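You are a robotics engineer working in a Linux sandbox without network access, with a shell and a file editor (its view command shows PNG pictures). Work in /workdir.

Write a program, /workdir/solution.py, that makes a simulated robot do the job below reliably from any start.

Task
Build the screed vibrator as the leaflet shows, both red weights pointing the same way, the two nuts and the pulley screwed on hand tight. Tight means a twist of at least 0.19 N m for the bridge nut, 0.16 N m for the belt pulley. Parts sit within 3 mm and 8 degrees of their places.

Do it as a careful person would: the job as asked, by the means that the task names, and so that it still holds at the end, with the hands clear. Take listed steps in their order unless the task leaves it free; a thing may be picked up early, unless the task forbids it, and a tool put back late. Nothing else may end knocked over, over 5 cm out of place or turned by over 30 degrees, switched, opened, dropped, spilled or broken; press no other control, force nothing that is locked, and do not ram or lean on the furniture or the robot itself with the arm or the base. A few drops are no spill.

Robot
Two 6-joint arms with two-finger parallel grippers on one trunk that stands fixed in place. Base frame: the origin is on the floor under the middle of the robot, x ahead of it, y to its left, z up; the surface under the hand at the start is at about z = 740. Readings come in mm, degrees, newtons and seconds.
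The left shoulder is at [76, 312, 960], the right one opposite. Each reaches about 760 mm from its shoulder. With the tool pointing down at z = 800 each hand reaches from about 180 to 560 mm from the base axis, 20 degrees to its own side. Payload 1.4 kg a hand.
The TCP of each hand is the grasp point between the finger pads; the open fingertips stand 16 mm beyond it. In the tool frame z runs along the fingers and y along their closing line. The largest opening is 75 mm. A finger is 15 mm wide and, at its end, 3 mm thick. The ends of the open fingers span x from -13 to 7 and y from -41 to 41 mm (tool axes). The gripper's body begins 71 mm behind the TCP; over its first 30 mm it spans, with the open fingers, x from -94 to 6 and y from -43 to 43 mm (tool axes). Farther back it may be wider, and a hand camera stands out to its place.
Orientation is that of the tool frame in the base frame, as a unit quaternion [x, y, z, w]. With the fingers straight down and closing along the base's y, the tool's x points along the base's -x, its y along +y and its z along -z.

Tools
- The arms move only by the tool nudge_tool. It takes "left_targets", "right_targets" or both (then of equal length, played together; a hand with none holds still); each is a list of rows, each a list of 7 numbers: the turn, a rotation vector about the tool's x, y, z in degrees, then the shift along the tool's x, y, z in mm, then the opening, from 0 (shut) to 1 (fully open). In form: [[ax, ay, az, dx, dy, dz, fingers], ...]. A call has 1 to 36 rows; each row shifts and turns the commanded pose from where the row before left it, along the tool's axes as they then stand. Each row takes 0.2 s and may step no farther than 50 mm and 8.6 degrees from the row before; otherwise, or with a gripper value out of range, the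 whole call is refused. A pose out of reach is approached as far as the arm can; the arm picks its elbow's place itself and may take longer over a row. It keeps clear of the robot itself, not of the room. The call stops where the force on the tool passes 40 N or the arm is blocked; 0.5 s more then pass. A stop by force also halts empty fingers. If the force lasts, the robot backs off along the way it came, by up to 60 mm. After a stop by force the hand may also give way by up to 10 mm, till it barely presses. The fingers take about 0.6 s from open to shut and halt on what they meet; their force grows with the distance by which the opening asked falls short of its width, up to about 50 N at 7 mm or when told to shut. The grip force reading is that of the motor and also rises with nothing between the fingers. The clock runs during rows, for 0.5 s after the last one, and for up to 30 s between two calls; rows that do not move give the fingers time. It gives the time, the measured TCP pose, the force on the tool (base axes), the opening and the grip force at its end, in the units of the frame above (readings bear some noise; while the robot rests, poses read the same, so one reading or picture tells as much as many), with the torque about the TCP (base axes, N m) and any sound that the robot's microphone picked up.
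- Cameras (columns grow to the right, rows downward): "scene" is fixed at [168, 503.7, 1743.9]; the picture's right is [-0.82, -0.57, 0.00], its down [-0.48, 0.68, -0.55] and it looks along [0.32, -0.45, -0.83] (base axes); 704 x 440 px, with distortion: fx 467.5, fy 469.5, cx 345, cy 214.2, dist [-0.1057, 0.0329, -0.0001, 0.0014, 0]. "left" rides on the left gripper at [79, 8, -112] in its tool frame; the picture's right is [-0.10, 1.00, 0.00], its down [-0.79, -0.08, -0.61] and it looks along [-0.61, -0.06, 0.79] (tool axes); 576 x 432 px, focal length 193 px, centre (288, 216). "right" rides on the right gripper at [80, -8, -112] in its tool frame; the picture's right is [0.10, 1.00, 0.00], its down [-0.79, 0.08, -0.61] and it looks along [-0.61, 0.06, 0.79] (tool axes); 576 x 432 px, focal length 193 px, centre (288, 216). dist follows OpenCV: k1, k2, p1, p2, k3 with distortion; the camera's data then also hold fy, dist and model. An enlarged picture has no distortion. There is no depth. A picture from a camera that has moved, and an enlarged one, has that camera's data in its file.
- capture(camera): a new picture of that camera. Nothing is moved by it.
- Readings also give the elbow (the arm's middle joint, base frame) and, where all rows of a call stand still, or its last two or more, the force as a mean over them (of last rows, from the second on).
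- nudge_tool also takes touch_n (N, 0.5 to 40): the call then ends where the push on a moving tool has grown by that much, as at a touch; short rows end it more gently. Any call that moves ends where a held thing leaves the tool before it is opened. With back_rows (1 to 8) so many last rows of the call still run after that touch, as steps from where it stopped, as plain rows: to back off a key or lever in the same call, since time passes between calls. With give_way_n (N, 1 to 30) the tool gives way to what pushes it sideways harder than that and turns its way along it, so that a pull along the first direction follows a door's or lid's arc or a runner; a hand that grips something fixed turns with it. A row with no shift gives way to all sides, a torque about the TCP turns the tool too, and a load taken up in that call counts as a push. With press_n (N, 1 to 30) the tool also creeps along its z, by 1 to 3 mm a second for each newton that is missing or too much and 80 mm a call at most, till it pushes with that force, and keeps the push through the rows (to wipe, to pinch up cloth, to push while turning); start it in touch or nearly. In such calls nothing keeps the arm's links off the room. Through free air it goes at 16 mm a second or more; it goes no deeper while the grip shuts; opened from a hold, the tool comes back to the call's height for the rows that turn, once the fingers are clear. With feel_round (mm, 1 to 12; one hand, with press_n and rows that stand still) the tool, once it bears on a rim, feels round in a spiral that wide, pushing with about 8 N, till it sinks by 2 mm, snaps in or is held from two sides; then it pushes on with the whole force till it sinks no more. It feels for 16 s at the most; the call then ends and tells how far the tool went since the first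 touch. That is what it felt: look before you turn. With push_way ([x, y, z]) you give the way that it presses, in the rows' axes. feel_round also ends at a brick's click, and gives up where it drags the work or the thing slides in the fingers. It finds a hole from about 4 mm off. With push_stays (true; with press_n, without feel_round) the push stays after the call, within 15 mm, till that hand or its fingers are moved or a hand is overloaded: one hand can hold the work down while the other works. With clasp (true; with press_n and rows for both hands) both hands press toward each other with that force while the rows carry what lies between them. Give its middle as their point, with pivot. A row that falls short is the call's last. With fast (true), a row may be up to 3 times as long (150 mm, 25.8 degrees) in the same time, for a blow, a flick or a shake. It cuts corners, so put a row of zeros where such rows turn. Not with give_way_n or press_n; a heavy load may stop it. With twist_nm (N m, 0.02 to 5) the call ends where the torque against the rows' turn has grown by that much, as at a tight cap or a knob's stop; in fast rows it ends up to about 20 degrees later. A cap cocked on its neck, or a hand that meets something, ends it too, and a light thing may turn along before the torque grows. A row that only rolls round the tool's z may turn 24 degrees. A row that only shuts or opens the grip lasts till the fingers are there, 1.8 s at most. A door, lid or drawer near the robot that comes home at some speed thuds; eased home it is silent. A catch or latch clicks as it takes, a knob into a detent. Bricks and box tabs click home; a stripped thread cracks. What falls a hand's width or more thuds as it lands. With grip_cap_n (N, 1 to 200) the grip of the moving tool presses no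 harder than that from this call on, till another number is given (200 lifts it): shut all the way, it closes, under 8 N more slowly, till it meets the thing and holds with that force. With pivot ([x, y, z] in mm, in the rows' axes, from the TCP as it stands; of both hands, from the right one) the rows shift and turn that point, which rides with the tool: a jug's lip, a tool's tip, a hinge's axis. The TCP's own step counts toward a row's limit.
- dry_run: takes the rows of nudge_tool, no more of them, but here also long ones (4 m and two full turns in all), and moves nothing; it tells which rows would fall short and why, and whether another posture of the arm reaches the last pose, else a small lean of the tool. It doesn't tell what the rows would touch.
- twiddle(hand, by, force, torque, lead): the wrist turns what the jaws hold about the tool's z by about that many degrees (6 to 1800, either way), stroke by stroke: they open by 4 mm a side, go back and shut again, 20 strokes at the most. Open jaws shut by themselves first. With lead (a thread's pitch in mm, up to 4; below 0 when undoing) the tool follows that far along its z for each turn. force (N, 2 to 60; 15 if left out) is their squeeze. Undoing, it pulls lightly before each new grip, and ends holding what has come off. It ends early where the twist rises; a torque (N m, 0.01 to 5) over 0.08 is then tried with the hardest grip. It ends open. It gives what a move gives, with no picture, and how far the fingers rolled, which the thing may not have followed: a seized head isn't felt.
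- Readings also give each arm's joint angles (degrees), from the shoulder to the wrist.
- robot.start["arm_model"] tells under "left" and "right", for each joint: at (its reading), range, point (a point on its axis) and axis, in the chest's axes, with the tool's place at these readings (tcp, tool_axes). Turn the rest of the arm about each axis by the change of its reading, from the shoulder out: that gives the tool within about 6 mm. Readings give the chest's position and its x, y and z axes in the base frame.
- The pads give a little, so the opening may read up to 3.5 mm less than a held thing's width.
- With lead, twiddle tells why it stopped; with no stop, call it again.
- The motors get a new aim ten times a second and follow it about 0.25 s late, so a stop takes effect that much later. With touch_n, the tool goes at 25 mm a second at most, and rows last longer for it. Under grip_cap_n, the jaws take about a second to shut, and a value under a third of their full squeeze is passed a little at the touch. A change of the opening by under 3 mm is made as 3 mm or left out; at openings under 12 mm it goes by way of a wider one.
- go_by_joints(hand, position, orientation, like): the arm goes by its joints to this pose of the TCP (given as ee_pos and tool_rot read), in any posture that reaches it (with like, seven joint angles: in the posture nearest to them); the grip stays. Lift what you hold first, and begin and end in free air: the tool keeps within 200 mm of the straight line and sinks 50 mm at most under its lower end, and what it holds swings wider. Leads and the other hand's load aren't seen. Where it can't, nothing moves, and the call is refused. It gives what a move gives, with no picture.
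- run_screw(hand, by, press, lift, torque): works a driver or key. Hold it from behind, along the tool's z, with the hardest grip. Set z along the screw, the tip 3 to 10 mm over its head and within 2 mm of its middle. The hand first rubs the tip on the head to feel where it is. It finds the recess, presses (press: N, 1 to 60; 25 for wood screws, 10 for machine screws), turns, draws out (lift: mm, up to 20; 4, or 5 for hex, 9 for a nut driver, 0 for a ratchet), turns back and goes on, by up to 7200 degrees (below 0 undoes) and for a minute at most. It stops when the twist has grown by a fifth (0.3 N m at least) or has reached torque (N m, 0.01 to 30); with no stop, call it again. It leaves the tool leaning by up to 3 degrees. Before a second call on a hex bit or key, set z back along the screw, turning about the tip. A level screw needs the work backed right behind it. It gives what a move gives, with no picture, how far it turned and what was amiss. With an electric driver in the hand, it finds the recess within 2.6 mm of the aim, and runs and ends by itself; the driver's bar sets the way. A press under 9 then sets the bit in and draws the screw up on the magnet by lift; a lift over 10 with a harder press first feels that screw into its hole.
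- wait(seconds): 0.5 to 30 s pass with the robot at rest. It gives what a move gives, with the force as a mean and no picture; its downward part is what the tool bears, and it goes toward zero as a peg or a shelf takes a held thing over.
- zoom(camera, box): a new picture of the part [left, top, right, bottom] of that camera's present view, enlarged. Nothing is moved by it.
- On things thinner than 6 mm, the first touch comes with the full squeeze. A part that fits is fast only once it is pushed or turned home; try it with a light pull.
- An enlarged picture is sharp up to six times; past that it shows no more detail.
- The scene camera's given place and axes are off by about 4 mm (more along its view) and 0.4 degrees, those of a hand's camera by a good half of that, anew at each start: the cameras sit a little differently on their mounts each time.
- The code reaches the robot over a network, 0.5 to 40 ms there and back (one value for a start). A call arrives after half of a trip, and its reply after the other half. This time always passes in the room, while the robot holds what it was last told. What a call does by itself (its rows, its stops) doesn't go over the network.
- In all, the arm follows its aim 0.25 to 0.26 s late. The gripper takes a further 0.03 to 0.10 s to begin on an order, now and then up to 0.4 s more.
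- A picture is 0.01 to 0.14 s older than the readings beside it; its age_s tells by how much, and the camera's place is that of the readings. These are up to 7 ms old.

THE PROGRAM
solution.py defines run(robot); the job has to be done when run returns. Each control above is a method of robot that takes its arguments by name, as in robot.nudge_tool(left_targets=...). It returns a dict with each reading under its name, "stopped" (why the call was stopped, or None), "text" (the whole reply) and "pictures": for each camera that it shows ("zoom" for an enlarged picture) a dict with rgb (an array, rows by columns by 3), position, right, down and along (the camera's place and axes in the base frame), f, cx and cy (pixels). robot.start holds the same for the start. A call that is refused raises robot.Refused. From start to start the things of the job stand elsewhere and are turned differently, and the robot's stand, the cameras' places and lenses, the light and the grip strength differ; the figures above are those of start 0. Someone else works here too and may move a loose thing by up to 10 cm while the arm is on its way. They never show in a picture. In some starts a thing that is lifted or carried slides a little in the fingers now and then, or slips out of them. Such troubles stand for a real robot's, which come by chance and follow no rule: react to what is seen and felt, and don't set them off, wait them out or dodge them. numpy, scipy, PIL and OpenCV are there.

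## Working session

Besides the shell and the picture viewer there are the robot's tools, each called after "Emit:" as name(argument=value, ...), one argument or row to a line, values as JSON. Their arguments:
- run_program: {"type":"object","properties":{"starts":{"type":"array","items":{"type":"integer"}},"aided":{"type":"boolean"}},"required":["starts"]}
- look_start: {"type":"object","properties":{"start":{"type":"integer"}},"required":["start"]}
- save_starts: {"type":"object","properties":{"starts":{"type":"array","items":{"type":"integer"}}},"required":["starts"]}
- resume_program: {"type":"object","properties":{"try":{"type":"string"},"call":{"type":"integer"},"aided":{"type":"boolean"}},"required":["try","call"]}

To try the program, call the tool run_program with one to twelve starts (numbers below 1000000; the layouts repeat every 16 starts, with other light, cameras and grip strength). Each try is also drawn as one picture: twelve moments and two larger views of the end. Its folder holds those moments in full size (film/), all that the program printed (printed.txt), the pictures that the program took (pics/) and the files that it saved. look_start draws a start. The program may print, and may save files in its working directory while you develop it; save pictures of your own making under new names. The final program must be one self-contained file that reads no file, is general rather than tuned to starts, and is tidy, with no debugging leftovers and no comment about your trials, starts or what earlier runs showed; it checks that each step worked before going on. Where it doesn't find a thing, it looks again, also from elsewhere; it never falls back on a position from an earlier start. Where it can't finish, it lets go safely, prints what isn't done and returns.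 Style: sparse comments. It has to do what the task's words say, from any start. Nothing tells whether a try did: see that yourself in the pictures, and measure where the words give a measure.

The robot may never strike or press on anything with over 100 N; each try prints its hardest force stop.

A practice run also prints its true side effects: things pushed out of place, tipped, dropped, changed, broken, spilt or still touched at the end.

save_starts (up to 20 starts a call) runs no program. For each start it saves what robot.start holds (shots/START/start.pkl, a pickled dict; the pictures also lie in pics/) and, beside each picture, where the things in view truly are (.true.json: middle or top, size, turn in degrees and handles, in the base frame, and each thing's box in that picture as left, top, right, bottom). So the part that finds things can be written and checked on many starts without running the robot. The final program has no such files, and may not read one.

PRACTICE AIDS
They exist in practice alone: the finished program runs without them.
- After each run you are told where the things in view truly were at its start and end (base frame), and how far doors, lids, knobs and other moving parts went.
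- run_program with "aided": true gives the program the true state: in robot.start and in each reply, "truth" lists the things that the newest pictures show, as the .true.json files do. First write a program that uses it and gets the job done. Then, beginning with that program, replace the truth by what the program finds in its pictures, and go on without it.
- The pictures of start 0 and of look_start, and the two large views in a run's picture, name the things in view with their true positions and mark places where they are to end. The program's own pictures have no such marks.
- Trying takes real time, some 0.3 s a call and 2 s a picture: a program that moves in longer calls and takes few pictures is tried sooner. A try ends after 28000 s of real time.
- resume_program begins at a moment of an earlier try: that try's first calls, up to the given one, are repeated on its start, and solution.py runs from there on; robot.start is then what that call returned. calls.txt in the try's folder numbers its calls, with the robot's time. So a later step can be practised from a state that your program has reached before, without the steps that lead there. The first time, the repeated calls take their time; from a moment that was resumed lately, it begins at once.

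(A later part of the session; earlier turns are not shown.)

```bash
cd /workdir; ls; wc -l src/*.py dev/*.py; cat src/a_geo.py src/b_shapes.py
```

```text
build.py
dev
mont.py
pics
runs
shots
solution.py
src
start0
v
   149 src/a_geo.py
   277 src/b_shapes.py
   133 src/c_vision.py
   164 src/d_hand.py
   234 src/e_bench.py
   128 src/g_plan.py
   107 src/h_skills.py
    34 dev/cal0.py
     7 dev/calls.py
    15 dev/cam0.py
    14 dev/data.py
    60 dev/dbg.py
    21 dev/e1.py
    17 dev/e2.py
    33 dev/e3.py
    24 dev/e4.py
    29 dev/err1.py
    33 dev/explib.py
    19 dev/fing0.py
    32 dev/fing1.py
    55 dev/fitbase.py
    47 dev/fitparts.py
    73 dev/kin.py
    20 dev/kin0.py
  1252 dev/lib.py
    16 dev/m1.py
    20 dev/m2.py
    11 dev/m3.py
    22 dev/m4.py
    57 dev/m5.py
     5 dev/off.py
    23 dev/stiff.py
    20 dev/t1.py
    48 dev/t2.py
    14 dev/t3.py
   177 dev/vis.py
    50 dev/x.py
  3440 total
"""Assembles the screed vibrator with two soft arms, guided by their hand cameras.

Poses are 4x4 matrices in mm and degrees. The arms' joint offsets are calibrated on the
fixed base plate, and every fine move is corrected from edge fits of the parts' outlines.
"""
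from dataclasses import dataclass, field
from itertools import permutations, product

import cv2
import numpy as np
from scipy.optimize import least_squares
from scipy.spatial import ConvexHull
from scipy.spatial.transform import Rotation

SIDE = {"left": 1, "right": -1}
NOMINAL_BENCH = 740.0
UP = np.array([0.0, 0.0, 1.0])


class Trouble(Exception):
    """A step did not work out."""


class Slipped(Trouble):
    """The part is no longer held as it was."""


# ---------------------------------------------------------------- frames and kinematics

def cos_sin(angle):
    return np.cos(np.radians(angle)), np.sin(np.radians(angle))


def rx(angle):
    c, s = cos_sin(angle)
    return np.array([[1, 0, 0], [0, c, -s], [0, s, c]])


def ry(angle):
    c, s = cos_sin(angle)
    return np.array([[c, 0, s], [0, 1, 0], [-s, 0, c]])


def rz(angle):
    c, s = cos_sin(angle)
    return np.array([[c, -s, 0], [s, c, 0], [0, 0, 1]])


def rot(vector):
    return cv2.Rodrigues(np.radians(np.asarray(vector, float)))[0]


def rotvec(T):
    return Rotation.from_matrix(T[:3, :3]).as_rotvec(degrees=True)


def frame(R=None, p=(0, 0, 0)):
    T = np.eye(4)
    if R is not None:
        T[:3, :3] = R
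    T[:3, 3] = p
    return T


def shift(x=0.0, y=0.0, z=0.0):
    return frame(p=(x, y, z))


def spin(angle):
    return frame(rz(angle))


def inv(T):
    return frame(T[:3, :3].T, -T[:3, :3].T @ T[:3, 3])


def apply(T, points):
    return np.asarray(points, float) @ T[:3, :3].T + T[:3, 3]


def norm(v):
    return float(np.linalg.norm(v))


def wrap(angle, period=360):
    return (angle + period / 2) % period - period / 2


def bearing_of(v):
    return float(np.degrees(np.arctan2(v[1], v[0])))


def lean_of(T):
    return float(np.degrees(np.arccos(np.clip(T[2, 2], -1, 1))))


def upright(T):
    axis = np.cross(T[:3, 2], UP)
    return frame(rot(axis / max(norm(axis), 1e-9) * lean_of(T)) @ T[:3, :3], T[:3, 3])


def tool_axes(heading, tilt, roll=0):
    """Fingers down, then tilted to point along the heading; the camera trails."""
    return rz(heading) @ ry(180 - tilt) @ rz(roll)


def between(A, B, step, turn):
    """Poses from A (left out) to B, at most step and turn apart."""
    D = inv(A) @ B
    v = rotvec(D)
    n = int(max(1, np.ceil(norm(D[:3, 3]) / step), np.ceil(norm(v) / turn)))
    return [A @ frame(rot(v * i / n), D[:3, 3] * i / n) for i in range(1, n + 1)]


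UPPER_ARM, FOREARM, WRIST, HAND = 264.0, np.array([-60.0, 0, 245]), 74.0, np.array([44, 0, 166.4])


def shoulder(side):
    return np.array([60.0, 300.0 * side, 960.0])


def forward(side, q):
    pitch = ry(q[1] + q[2] + q[3])
    R = pitch @ rx(q[4]) @ rz(q[5])
    p = (20, 0, 0) + UPPER_ARM * ry(q[1])[:, 2] + ry(q[1] + q[2]) @ FOREARM + WRIST * pitch[:, 2] + R @ HAND
    return frame(rz(q[0]), shoulder(side)) @ frame(R, p)


def inverse(side, T):
    """Joint angles for a tool pose; beyond reach the elbow comes out straight."""
    w = T[:3, 3] - T[:3, :3] @ HAND - shoulder(side)
    swing = bearing_of(w)
    M = rz(-swing) @ T[:3, :3]
    pitch = np.arctan2(M[0, 2], M[2, 2]) % (2 * np.pi)
    r, z = np.hypot(w[0], w[1]) - 20 - WRIST * np.sin(pitch), w[2] - WRIST * np.cos(pitch)
    fore = norm(FOREARM)
    bend = np.arccos(np.clip((r * r + z * z - UPPER_ARM ** 2 - fore ** 2) / (2 * UPPER_ARM * fore), -1, 1))
    lift = np.arctan2(r, z) - np.arctan2(fore * np.sin(bend), UPPER_ARM + fore * np.cos(bend))
    elbow = bend + np.arctan2(-FOREARM[0], FOREARM[2])
    rest = lift, elbow, pitch - lift - elbow, -np.arcsin(np.clip(M[1, 2], -1, 1)), np.arctan2(M[1, 0], M[1, 1])
    return np.array([swing, *np.degrees(rest)])


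def joint_margin(side, q):
    low, high = (-66, -80, 24, -85, -82, -114), (140, 112, 165, 85, 82, 114)
    q = q * (side, 1, 1, 1, 1, 1)
    return float(min((q - low).min(), (high - q).min()))


# ---------------------------------------------------------------- shapes

def arc(radius, start, stop, count):
    return radius * np.column_stack(cos_sin(np.linspace(start, stop, count)))


def hexagon(flats, turn=0):
    return arc(flats / np.sqrt(3), turn, turn + 300, 6)


def rounded(hx, hy, radius):
    corner = arc(radius, 0, 90, 5) + (hx - radius, hy - radius)
    return np.vstack([corner, corner[::-1] * (-1, 1), -corner, corner[::-1] * (1, -1)])


class Outline:
    """A circle (given by its radius) or a convex polygon around the origin."""

    def __init__(self, form):
        self.radius = float(form) if np.isscalar(form) else None
        self.xy = arc(form, 0, 352.5, 48) if self.radius else np.array(form, float)
        self.sides = np.roll(self.xy, -1, 0) - self.xy
        self.lengths = np.hypot(*self.sides.T)
        self.extent = np.hypot(*self.xy.T).max()
        dense = self.along(self.lengths.sum() / 400)[0]
        angles = np.arctan2(dense[:, 1], dense[:, 0])
        self.polar = np.sort(angles), np.hypot(*dense.T)[np.argsort(angles)]

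    def along(self, step):
        ends = np.r_[0, np.cumsum(self.lengths)]
        n = max(12, int(ends[-1] / step))
        if self.radius:
            unit = arc(1, 0, 360 - 360 / n, n)
            return self.radius * unit, unit[:, ::-1] * (-1, 1)
        t = (np.arange(n) + 0.5) / n * ends[-1]
        i = np.searchsorted(ends, t) - 1
        way = self.sides[i] / self.lengths[i, None]
        return self.xy[i] + way * (t - ends[i])[:, None], way

    def depth(self, x, y):
        return (self.radius or np.interp(np.arctan2(y, x), *self.polar)) - np.hypot(x, y)


class Solid:
    """Upright prism. Edges to fit: t(op), b(ottom), s(ides), and the bore's top (i) and bottom (j)."""

    def __init__(self, form, z0, z1, bore=None, at=(0, 0), edges="tbsij", step=1.5):
        self.outer, self.bore = Outline(form), None if bore is None else Outline(bore)
        self.z0, self.z1, self.at, self.edges, self.step = z0, z1, np.array(at, float), edges, step
        points, ways = [np.zeros((0, 3))], [np.zeros((0, 3))]
        for key, outline, z in (("t", self.outer, z1), ("b", self.outer, z0), ("i", self.bore, z1), ("j", self.bore, z0)):
            if key in edges and outline:
                p, d = outline.along(step)
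                points.append(np.c_[p + self.at, np.full(len(p), z)])
                ways.append(np.c_[d, np.zeros(len(p))])
        self.points, self.ways = np.vstack(points), np.vstack(ways)

    def samples(self, eye):
        if "s" not in self.edges:
            return self.points, self.ways
        e, xy = eye[:2] - self.at, self.outer.xy
        if self.outer.radius:
            half = np.degrees(np.arccos(min(1, self.outer.radius / max(norm(e), 1e-6))))
            xy = arc(self.outer.radius, bearing_of(e) - half, bearing_of(e) + half, 2)
        elif len(xy) != 6:
            seen = np.arctan2((xy - e) @ (-e[1], e[0]), (e - xy) @ e)
            xy = xy[[seen.argmin(), seen.argmax()]]
        n = max(2, int((self.z1 - self.z0) / self.step))
        z = self.z0 + (np.arange(n) + 0.5) / n * (self.z1 - self.z0)
        sides = np.c_[np.repeat(xy + self.at, n, 0), np.tile(z, len(xy))]
        return np.vstack([self.points, sides]), np.vstack([self.ways, np.tile(UP, (len(sides), 1))])

    def hides(self, points, eye):
        ray = eye - points
        rise = np.where(abs(ray[:, 2]) < 1e-6, 1e-6, ray[:, 2])
        ta, tb = (self.z0 + 0.15 - points[:, 2]) / rise, (self.z1 - 0.15 - points[:, 2]) / rise
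        p, run = points[:, :2] - self.at, (ray[:, :2] ** 2).sum(1) + 1e-9
        middle = -(p * ray[:, :2]).sum(1) / run
        miss = ((p + middle[:, None] * ray[:, :2]) ** 2).sum(1)
        half = np.sqrt(np.maximum(0, self.outer.extent ** 2 - miss) / run)
        t0 = np.maximum(np.clip(np.minimum(ta, tb), 0, 1), middle - half)
        t1 = np.minimum(np.clip(np.maximum(ta, tb), 0, 1), middle + half)
        k, hidden = np.flatnonzero(t1 > t0), np.zeros(len(points), bool)
        if len(k):
            t = t0[k, None] + (t1 - t0)[k, None] * np.linspace(0, 1, 9)
            x, y = p[k, :1] + t * ray[k, :1], p[k, 1:] + t * ray[k, 1:2]
            inside = self.outer.depth(x, y) > 0.25
            if self.bore:
                inside &= self.bore.depth(x, y) < -0.25
            hidden[k] = inside.any(1)
        return hidden


class Wire:
    """A polyline of edges that hides nothing."""

    def __init__(self, corners, step=1.2):
        corners = np.array(corners, float)
        sides = np.diff(corners, axis=0)
        lengths = np.linalg.norm(sides, axis=1)
        counts = np.maximum(4, lengths / step).astype(int)
        self.points = np.vstack([a + d * (np.arange(n)[:, None] + 0.5) / n for a, d, n in zip(corners, sides, counts)])
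        self.ways = np.repeat(sides / lengths[:, None], counts, 0)

    def samples(self, eye):
        return self.points, self.ways

    def hides(self, points, eye):
        return np.zeros(len(points), bool)


class Hull:
    """A convex body that only hides."""

    def __init__(self, corners):
        self.planes = np.unique(ConvexHull(corners).equations.round(6), axis=0)

    def hides(self, points, eye):
        a = points @ self.planes[:, :3].T + self.planes[:, 3]
        b = self.planes[:, :3] @ eye + self.planes[:, 3]
        t = a / np.where(a == b, 1e-9, a - b)
        enter = np.where((a > 0) & (b <= 0), t, 0).max(1)
        leave = np.where((a <= 0) & (b > 0), t, 1).min(1)
        return (enter < leave) & ~((a > 0) & (b > 0)).any(1)


def box(hx, hy, z0, z1, radius=0.0, at=(0, 0)):
    """An obstacle with rounded upright edges: pose, half sizes, radius."""
    return shift(*at, (z0 + z1) / 2), (hx, hy, (z1 - z0) / 2), radius


def drum(radius, z0, z1, at=(0, 0)):
    return box(radius, radius, z0, z1, radius, at)


@dataclass(eq=False)
class Kind:
    name: str
    shape: list
    boxes: list
    height: float
    period: int = 0          # turn that maps it onto itself; 0 if round
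    width: float = 0.0       # between the fingers
    tip: float = 3.0         # height of the fingertips on it
    grip_at: tuple = (0, 0)
    grip_turns: tuple = ()   # headings of the hand, in its axes; any if empty
    middle: tuple = (0, 0)
    radius: float = field(init=False)

    def __post_init__(self):
        self.radius = max(np.hypot(*(s.outer.xy + s.at - self.middle).T).max() for s in self.shape)


POST_Y, STUD_TOP, BRIDGE_LEVEL, SEAT_FLOOR = 72.0, 118.7, 89.8, 18.8
POSTS = [(0, -POST_Y), (0, POST_Y)]


def base_shape():
    shape = [Solid(rounded(50, 100, 8.6), 0, 11.7, edges="tb", step=4),
             Solid(26.9, 11.7, 24.7, bore=20.35, edges="tbi", step=3),
             Solid(20.35, 11.7, SEAT_FLOOR, bore=10.9, edges="ti", step=3)]
    shape += [Solid(12.1, 11.7, 12.7, at=at, edges="t", step=3) for at in product((-35, 35), (-82, 82))]
    for at in POSTS:
        shape += [Solid(12.9, 17.7, BRIDGE_LEVEL, at=at, edges="ts", step=3),
                  Solid(15.9, 11.7, 12.7, at=at, edges="b", step=4),
                  Solid(7.9, BRIDGE_LEVEL, STUD_TOP - 1.5, at=at, edges="bs", step=2),
                  Solid(6.4, STUD_TOP - 1.5, STUD_TOP, at=at, edges="t", step=2)]
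    return shape


def bridge_shape():
    corner = arc(12, 0, 90, 4) + (4, 4)
    arm = np.vstack([corner, [(-54, 16), (-54, -16)], corner[::-1] * (1, -1)])
    shape = [Solid(26.87, 0, 14, bore=12.85, edges="ti", step=2),
             *(Solid(arm * s, 0, 14, bore=8.47, at=(POST_Y * s, 0), edges="ti", step=2) for s in (-1, 1))]
    for body, other in permutations(shape, 2):
        outside = other.outer.depth(*(body.points[:, :2] - other.at).T) < 0
        body.points, body.ways = body.points[outside], body.ways[outside]
    return shape


WEIGHT_OUTLINE = np.vstack([[(24, -11.8)], arc(18.07, 30, 150, 7), [(-24, -11.8)], arc(52, 242.5, 297.5, 9)])
SIXTHS = tuple(range(0, 360, 60))

BASE = Kind("base", base_shape(),
            [box(50, 100, 0, 13, 8), drum(27, 0, 24.7), *(drum(7, 0, 22, at) for at in product((-35, 35), (-82, 82))),
             *(drum(13, 0, BRIDGE_LEVEL, at) for at in POSTS), *(drum(8, 0, STUD_TOP, at) for at in POSTS)], 11.7, 180)
BEARING = Kind("bearing",
               [Solid(20, 0, 11.15, bore=8.7, edges="t", step=2), Solid(18.86, 11.15, 12, bore=9.3, edges="t", step=2),
                Solid(16.75, 11.9, 12, bore=12.03, edges="ti"), Solid(11.5, 11.15, 12, bore=9.28, edges="i")],
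               [drum(20, 0, 12)], 12, width=40, tip=5)
SHAFT = Kind("shaft",
             [Solid(8.35, 0, 12, edges=""), Solid(15, 12, 17.2, edges="t"), Solid(14.3, 17.2, 17.9, edges=""),
              Solid(hexagon(19.1), 17.9, 69.1, edges="tbs"), Solid(8.35, 69.1, 89.8, edges="tbs"),
              Solid(5.9, 90.8, 100.5, edges="s"), Solid(4.42, 100.5, 102, edges="t")],
             [drum(15, 0, 18), drum(11, 0, 69), drum(8.5, 0, 102)], 102, 60, width=19.1, tip=52, grip_turns=SIXTHS)
WEIGHT = Kind("weight", [Solid(WEIGHT_OUTLINE, 0, 18, bore=hexagon(19.67))],
              [box(24, 21, 0, 18, 4, (0, -31)), drum(18.1, 0, 18)], 18, 360,
              width=48, tip=4, grip_at=(0, -24), grip_turns=(90, 270), middle=(0, -17))
SPACER = Kind("spacer", [Solid(16, 0.56, 12.35, bore=11.6, edges="tb"), Solid(15.37, 12.35, 13, bore=12.15, edges="ti")],
              [drum(16, 0, 13)], 13, width=32)
BRIDGE = Kind("bridge", bridge_shape(), [box(88, 16, 0, 14, 12), drum(27, 0, 14)], 14, 180,
              width=53.8, grip_turns=tuple(a + b for a in (0, 180) for b in (0, -12, 12, -24, 24)))
NUT = Kind("nut", [Solid(hexagon(24), 0, 13, bore=8.23, edges="ti", step=1)], [drum(13.5, 0, 13)], 13, 60,
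           width=24, grip_turns=SIXTHS)
PULLEY = Kind("pulley",
              [Solid(28, 0.4, 4.4, edges="tbs"), Solid(18, 4.4, 15.4, edges=""), Solid(28, 15.4, 19.4, bore=22, edges="bs"),
               Solid(27.5, 19.4, 20, bore=22, edges="ti"), Solid(22, 16, 17, edges=""), Solid(11, 17, 20, bore=6.34, edges="ti")],
              [drum(28, 0, 20)], 20, width=56, tip=2)
BLOCK = Kind("block", [Solid(rounded(40, 40, 4.3), 0, 30, bore=9, edges="tbi", step=2.5)], [box(40, 40, 0, 30)], 30, 90)


# ---------------------------------------------------------------- the gripper

FULL_OPENING = 75.0
FINGER_LEVELS = (15.0, -13.0, -37.0, -47.0, -63.0)
FINGER_BACK = (-7.5, -40.0, -68.0, -94.0, -94.0)
FINGER_THICKNESS = (3.0, 7.6, 17.5, 24.0, 34.0)
FINGER_FRONT = 6.2


def finger_edges(opening):
    corners = np.array([(5.8, 17.2, -36), (5.8, 7.56, -12.7), (5.9, 2.7, 14.6), (5.9, 0, 14.6), (-7.4, 0, 14.6), (-38.1, 0, -29)])
    return [Wire((corners + (0, opening / 2 + 0.1, 0)) * (1, s, 1)) for s in (-1, 1)]


def gripper_hulls(opening):
    sections = [np.array(list(product((back - 1, FINGER_FRONT + 0.5), (opening / 2, opening / 2 + thick + 1), [z + 0.3])))
                for z, back, thick in zip(FINGER_LEVELS, FINGER_BACK, FINGER_THICKNESS)]
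    hulls = [Hull(np.vstack([sections[i], sections[j]]) * (1, s, 1)) for i, j in ((0, 1), (1, 4)) for s in (-1, 1)]
    return hulls + [Hull(list(product((-94, 10), (-46, 46), (-62, -104)))), Hull(list(product((-76, -10), (-32, 32), (-104, -240))))]


def shell(xs, ys, zs, step):
    axes = [np.linspace(a, b, int(abs(b - a) / step) + 2) for a, b in (xs, ys, zs)]
    grid = np.array(list(product(*axes)))
    return grid[((grid == grid.min(0)) | (grid == grid.max(0))).any(1)]


def finger_cloud():
    slices = []
    for z in (15, 11, 7, 2, -4, -11, -19, -28, -37, -47, -55):
        back, thick = (np.interp(-z, np.negative(FINGER_LEVELS), v) for v in (FINGER_BACK, FINGER_THICKNESS))
        slices.append(np.c_[np.unique(shell((back, FINGER_FRONT), (0, thick), (0, 0), 7 if z > 0 else 12)[:, :2], axis=0)])
        slices[-1] = np.c_[slices[-1], np.full(len(slices[-1]), z)]
    return np.vstack(slices)


FINGER_CLOUD = finger_cloud()
BODY_CLOUD = np.vstack([shell((-94, 8), (-43, 43), (-64, -101), 13), shell((-76, -12), (-32, 32), (-110, -250), 33),
                        shell((0, 70), (-8, 8), (-118, -134), 17), shell((72, 100), (-22, 22), (-106, -138), 15)])


def gripper_cloud(opening):
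    finger = FINGER_CLOUD + (0, opening / 2, 0)
    return np.vstack([finger, finger * (1, -1, 1), BODY_CLOUD])


class Obstacles:
    def __init__(self, boxes, floor):
        poses, halves, radii = zip(*boxes)
        self.into, self.floor = np.array([inv(T) for T in poses]), floor
        self.half, self.radius = np.array(halves, float)[:, None], np.array(radii, float)[:, None]

    def gaps(self, points, pick=slice(None)):
        into, radius = self.into[pick], self.radius[pick]
        d = abs(points @ into[:, :3, :3].transpose(0, 2, 1) + into[:, None, :3, 3]) - self.half[pick]
        x, y = d[..., 0] + radius, d[..., 1] + radius
        flat = np.hypot(np.maximum(x, 0), np.maximum(y, 0)) + np.minimum(np.maximum(x, y), 0) - radius
        return np.hypot(np.maximum(flat, 0), np.maximum(d[..., 2], 0)) + np.minimum(np.maximum(flat, d[..., 2]), 0)

    def clearance(self, points, enough=40.0):
        middle = (points.min(0) + points.max(0)) / 2
        near = self.gaps(middle[None])[:, 0] < np.linalg.norm(points - middle, axis=1).max() + enough
        return float(self.gaps(points, near).min(initial=enough))
```

```bash
cd /workdir; cat src/c_vision.py src/d_hand.py
```

```text
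# ---------------------------------------------------------------- edge fitting

@dataclass
class Fit:
    pose: np.ndarray     # in the camera's frame
    quality: float       # share of the expected edges that are there
    seen: float = 0.0    # share of the unobstructed edges that are in view


def hidden_by(shape, points, eye):
    return np.any([body.hides(points, eye) for body in shape], 0)


def disc(radius, cell, levels=(0,)):
    axis = np.arange(-int(radius / cell), int(radius / cell) + 1) * cell
    grid = np.stack(np.meshgrid(axis, axis, levels), -1).reshape(-1, 3)
    return grid[np.hypot(grid[:, 0], grid[:, 1]) <= radius + cell / 2]


class View:
    """A picture; poses of things are in the camera's frame."""

    def __init__(self, picture):
        self.rgb, self.f = picture["rgb"], picture["f"]
        self.centre = np.array([picture["cx"], picture["cy"]]) - 0.5
        self.size = np.array(self.rgb.shape[1::-1])
        axes = np.array([picture["right"], picture["down"], picture["along"]], float).T
        self.told = frame(Rotation.from_matrix(axes).as_matrix(), picture["position"])
        self.image = cv2.GaussianBlur(np.sqrt(self.rgb.astype(np.float32) + 8) * 16, (0, 0), 0.8)
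        self.blockers, self.joints, self.hand = [], None, None

    def pixels(self, X):
        return self.f * X[..., :2] / np.maximum(X[..., 2:], 1e-3) + self.centre

    def covers(self, X):
        uv = self.pixels(X)
        return (X[..., 2] > 20) & ((uv > 3) & (uv < self.size - 4)).all(-1)

    def shows(self, X, others=()):
        keep = self.covers(X)
        for shape, T in (*others, *self.blockers):
            keep[keep] = ~hidden_by(shape, apply(inv(T), X[keep]), inv(T)[:3, 3])
        return keep

    def sample(self, uv, image=None):
        uv = uv.astype(np.float32)
        return cv2.remap(self.image if image is None else image, uv[..., 0], uv[..., 1],
                         cv2.INTER_LINEAR, borderMode=cv2.BORDER_REPLICATE)

    def edges(self, shape, T, others=()):
        """Visible edge points and directions of a shape, and the share of them that nothing else hides."""
        eye = inv(T)[:3, 3]
        points, ways = (np.vstack(a) for a in zip(*(body.samples(eye) for body in shape)))
        sight = (eye - points) / np.linalg.norm(eye - points, axis=1)[:, None]
        own = ~hidden_by(shape, points, eye) & (abs((sight * ways).sum(1)) < 0.98)
        keep = self.shows(apply(T, points[own]), others)
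        return points[own][keep], ways[own][keep], keep.sum() / max(1, own.sum())

    def match(self, uv, normals, sigma):
        """Offset along each normal to the likeliest edge, and its weight."""
        reach = int(2.5 * sigma + 2)
        k = np.arange(-reach, reach + 0.1, 0.5)
        line, along = uv[:, None] + k[:, None] * normals[:, None], normals[:, None, ::-1] * (1, -1)
        profile = sum(self.sample(line + o * along) for o in (-1.5, 0, 1.5)) / 3
        slope = np.linalg.norm(profile[:, 2:] - profile[:, :-2], axis=2)
        a, b, c = slope[:, :-2], slope[:, 1:-1], slope[:, 2:]
        peak = (b >= a) & (b > c)
        at = np.where(peak, k[2:-2] + 0.25 * (a - c) / np.minimum(a - 2 * b + c, -1e-6), 0)
        weight = peak * b * b / (b * b + 100) * np.exp(-0.5 * (at / sigma) ** 2)
        best = np.arange(len(uv)), weight.argmax(1)
        return at[best], weight[best]

    def refine(self, shape, T, spread, sigmas=(5, 4, 3, 2, 1.5, 1, 1), others=(), prior=None):
        """Fits a pose to the edges; spread is its prior's sigmas (turns, shifts) in the shape's axes."""
        prior, stiffness = T if prior is None else prior, np.diag(1 / np.square(np.array(spread, float)))
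        for sigma in sigmas:
            points, ways, seen = self.edges(shape, T, others)
            if len(points) < 12:
                return Fit(T, 0.0)
            X = apply(T, points)
            uv = self.pixels(X)
            normals = (self.pixels(X + 0.2 * ways @ T[:3, :3].T) - uv)[:, ::-1] * (1, -1)
            normals /= np.linalg.norm(normals, axis=1)[:, None] + 1e-9
            offset, weight = self.match(uv, normals, sigma)
            pull = np.c_[normals, -(normals * X[:, :2]).sum(1) / X[:, 2]] * self.f / X[:, 2:] @ T[:3, :3]
            J, E, x = np.c_[np.radians(np.cross(points, pull)), pull], inv(T) @ prior, np.zeros(6)
            back = stiffness @ np.r_[rotvec(E), E[:3, 3]]
            for _ in range(4):
                w = weight / (1 + ((offset - J @ x) / (0.5 * sigma)) ** 2) / (1 + sigma) ** 2
                x = np.linalg.solve(J.T @ (J * w[:, None]) + stiffness, J.T @ (w * offset) + back)
            T = T @ frame(rot(x[:3]), x[3:])
        return Fit(T, float(np.mean(np.minimum(1, 2 * weight) * (abs(offset - J @ x) < 1))), seen)

    def directions(self, coarse):
        """Edge directions at a coarser scale, as complex numbers with the doubled angle."""
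        small = cv2.resize(self.image, None, fx=1 / coarse, fy=1 / coarse, interpolation=cv2.INTER_AREA)
        gx, gy = (cv2.Sobel(small, cv2.CV_32F, *d, scale=0.125) for d in ((1, 0), (0, 1)))
        xx, yy, xy = (gx * gx).sum(2), (gy * gy).sum(2), (gx * gy).sum(2)
        doubled = cv2.GaussianBlur(np.dstack([yy - xx, -2 * xy]) / (xx + yy + 150)[..., None], (0, 0), 0.8)
        return np.pad(doubled[..., 0] + 1j * doubled[..., 1], 1)

    def scan(self, shape, poses, moves, coarse, others=(), count=3):
        """Tries each of the poses at each of the shifts; gives the best ones."""
        directions, moves, found = self.directions(coarse), np.asarray(moves, np.float32), []
        for T in poses:
            points, ways, _ = self.edges(shape, T, others)
            if len(points) < 12:
                continue
            pick = np.linspace(0, len(points) - 1, min(len(points), 100)).astype(int)
            X = apply(T, points[pick]).astype(np.float32)
            along = (self.pixels(X + 0.2 * ways[pick] @ T[:3, :3].T) - self.pixels(X)) @ (1, 1j)
            scale = np.float32(self.f / coarse) / np.maximum(X[:, 2] + moves[:, 2:], 1)
            u, v = (np.clip((X[:, k] + moves[:, k:k + 1]) * scale + np.float32((self.centre[k] + 0.5) / coarse + 1),
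                            0, directions.shape[1 - k] - 1).astype(np.int32) for k in (0, 1))
            score = (directions[v, u] @ np.exp(-2j * np.angle(along)).astype(np.complex64)).real / len(X)
            for _ in range(min(len(moves), count if len(poses) < 4 else 1)):
                best = score.argmax()
                found.append((float(score[best]), shift(*moves[best]) @ T))
                score[np.linalg.norm(moves - moves[best], axis=1) < 4 * coarse * X[:, 2].mean() / self.f] = -1
        return [T for _, T in sorted(found, key=lambda hit: -hit[0])[:count]]

    def find(self, shape, poses, moves, cell, spread, others=(), count=3):
        """The best fit among the poses and shifts, which lie about a cell apart."""
        coarse = max(1.0, cell * self.f / apply(poses[0], np.vstack([s.points for s in shape]))[:, 2].mean())
        sigmas = (*np.geomspace(np.clip(1.5 * coarse, 3, 9), 1, 7), 1)
        fits = [self.refine(shape, T, spread, sigmas, others) for T in self.scan(shape, poses, moves, coarse, others, count)]
        return max(fits, key=lambda fit: fit.quality, default=Fit(poses[0], 0.0))

    def locate(self, kind, guess, radius, spread, turns=(0,), lifts=(0,), cell=0.7, others=(), count=3):
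        """Finds a thing that stands about like guess, within radius and at one of the turns and lifts."""
        middle = shift(*kind.middle)
        poses = [guess @ middle @ spin(turn) @ inv(middle) for turn in turns]
        return self.find(kind.shape, poses, disc(radius, cell, lifts) @ guess[:3, :3].T, cell, spread, others, count)
# ---------------------------------------------------------------- one arm

STIFFNESS = np.array([80, 80, 80, 10, 10, 10]) * 1000 * np.radians(1) ** 2    # N mm per square degree


class Hand:
    """An arm with its gripper and camera. Poses are true ones unless they are called readings."""

    def __init__(self, robot, name):
        self.robot, self.name, self.side = robot, name, SIDE[name]
        self.note(robot.start)
        self.command, self.jaws = self.reading, FULL_OPENING
        self.mount = inv(self.reading) @ View(robot.start["pictures"][name]).told
        self.eye, self.flange, self.offsets = self.mount, np.eye(4), np.zeros(6)
        self.fix = np.eye(4)      # what the last picture of the base adds to the model
        self.held = None
        self.parked = False

    def note(self, reply):
        n = self.name
        if n + "_ee_pos" in reply:
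            self.reading = frame(Rotation.from_quat(reply[n + "_tool_rot"]).as_matrix(), reply[n + "_ee_pos"])
            self.opening = reply[n + "_opening"]
            self.force, self.torque = np.array(reply[n + "_ft_force"]), np.array(reply[n + "_torque"])

    def model(self, joints):
        return forward(self.side, joints + self.offsets) @ self.flange

    def pose(self):
        return self.fix @ self.model(inverse(self.side, self.reading))

    def joints_for(self, T):
        return inverse(self.side, inv(self.fix) @ T @ inv(self.flange)) - self.offsets

    def reading_for(self, T):
        return forward(self.side, self.joints_for(T))

    def margin(self, T):
        return joint_margin(self.side, self.joints_for(T))

    def rows(self, readings):
        """Rows at the controller's resolution; the command follows them."""
        rows = []
        for target in readings:
            D = inv(self.command) @ target
            turn, step = rotvec(D).round(2), D[:3, 3].round(1)
            self.command = self.command @ frame(rot(turn), step)
            rows.append([float(v) for v in (*turn, *step, self.jaws / FULL_OPENING)])
        return rows

    def play(self, readings, **options):
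        """Commands these readings row by row; tells why the arm stopped early, if it did."""
        self.parked = False
        for i in range(0, len(readings), 36):
            self.reply = self.robot.nudge_tool(**{self.name + "_targets": self.rows(readings[i:i + 36])}, **options)
            self.note(self.reply)
            stopped = self.reply["stopped"] or ("out of reach" if "out of reach" in self.reply["text"] else None)
            if stopped:
                self.command = self.reading
                log("stopped", self.name, stopped)  #DBG
                if self.held and "left the tool" in stopped:
                    raise Slipped(f"the {self.held.kind.name} slipped out")
                return stopped
        return None

    def drive(self, postures, **options):
        return self.play([forward(self.side, q) for q in postures], **options)

    def jacobian(self, point):
        """How a point of the tool moves per degree of each joint."""
        q = inverse(self.side, self.reading)
        return np.array([apply(self.fix @ self.model(q + e), point) - apply(self.fix @ self.model(q - e), point)
                         for e in np.eye(6) / 2]).T

    def lean(self, point, force):
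        """What to add to the joints' command for a point of the tool to push with this force."""
        return self.jacobian(point).T @ force / STIFFNESS

    def slide(self, move, step=12.0, rest=0, **options):
        """Moves by a displacement given in the room's axes, keeping the command's lead."""
        here = self.pose()
        lead = self.reading @ inv(self.command)
        path = [inv(lead) @ self.reading_for(T) for T in between(here, move @ here, step, 6)]
        return self.play(path + path[-1:] * rest, **options)

    def error(self, goal, point=(0, 0, 0)):
        """How far a point of the tool and the tool's axes are from where the goal has them."""
        here = self.pose()
        return apply(goal, point) - apply(here, point), rotvec(goal @ inv(here))

    def corrected(self, move):
        """The command that displaces the tool so, if the joints keep their lag."""
        return self.command @ inv(self.reading) @ self.reading_for(move @ self.pose())

    def swoop(self, end, rise):
        """Comes down to a command always by the same path, which makes the joints' lag repeat."""
        aside = rz(inverse(self.side, end)[0])[:, 1] * 5
        corners = [self.command, shift(*(rise * UP + aside)) @ end, shift(z=rise / 2) @ end, end]
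        return self.play([T for A, B, step in zip(corners, corners[1:], (14, 5, 4)) for T in between(A, B, step, 4)])

    def settle(self, goal, within=1.0, tries=5, step=12.0):
        for _ in range(tries):
            miss, turn = self.error(goal)
            if norm(miss) < within and norm(turn) < within:
                return True
            if self.slide(goal @ inv(self.pose()), step):
                return False
        return norm(self.error(goal)[0]) < 2 * within

    def swing(self, waypoints, rest=2):
        """Goes through joint waypoints."""
        path, q = [], inverse(self.side, self.command)
        for target in waypoints:
            for n in range(1, 400):
                leg = [forward(self.side, q + (target - q) * i / n) for i in range(n + 1)]
                steps = [inv(A) @ B for A, B in zip(leg, leg[1:])]
                if all(norm(D[:3, 3]) < 36 and np.trace(D[:3, :3]) > 1 + 2 * cos_sin(7.5)[0] for D in steps):
                    break
            path, q = path + leg[1:], target
        return self.play(path + path[-1:] * rest)

    def set_jaws(self, width, **options):
        self.jaws = float(np.clip(width, 0, FULL_OPENING))
        self.play([self.command] * 2, **options)

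    def view_of(self, picture):
        view = View(picture)
        view.hand, view.joints = self, inverse(self.side, view.told @ inv(self.mount))
        view.blockers = [(gripper_hulls(self.opening), inv(self.eye))]
        if self.held:
            view.blockers.append((self.held.kind.shape, inv(self.eye) @ self.held.in_hand))
        return view

    def zoom(self, left, top, width):
        width = int(np.clip(width, 96, 576)) // 4 * 4
        left, top = int(np.clip(left, 0, 576 - width)), int(np.clip(top, 0, 432 - width * 3 // 4))
        reply = self.robot.zoom(camera=self.name, box=[left, top, left + width, top + width * 3 // 4])
        self.note(reply)
        return self.view_of(reply["pictures"]["zoom"])

    def look(self, point, radius):
        """A picture enlarged around a ball in the room."""
        X = apply(inv(self.pose() @ self.eye), point)
        u, v = (288, 216) + 193.4 * X[:2] / max(X[2], 20)
        width = np.clip(2.7 * 193.4 * radius * norm(X) / max(X[2], 20) ** 2, 96, 576)
        return self.zoom(u - width / 2, v - width * 3 / 8, width)

    def camera(self, view):
        return self.fix @ self.model(view.joints) @ self.eye

    def find_fingers(self):
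        """Places the camera relative to the fingertips."""
        view, start = self.zoom(180, 135, 216), inv(self.mount)
        view.blockers = []
        nudges = [np.zeros(3), *(3.5 * s * axis for axis in np.eye(3) for s in (-1, 1))]
        fit = max((view.refine(finger_edges(self.opening), start @ shift(*d), (0.1, 0.1, 0.1, 4, 4, 4),
                               (8, 6, 4, 3, 2, 1.5, 1, 1), prior=start) for d in nudges), key=lambda f: f.quality)
        log("fingers", self.name, fit.quality, (self.mount @ fit.pose)[:3, 3])  #DBG
        keep("fingers", view, finger_edges(self.opening), fit.pose)  #DBG
        if fit.quality > 0.5:
            self.eye = inv(fit.pose)
        return fit.quality > 0.5
```

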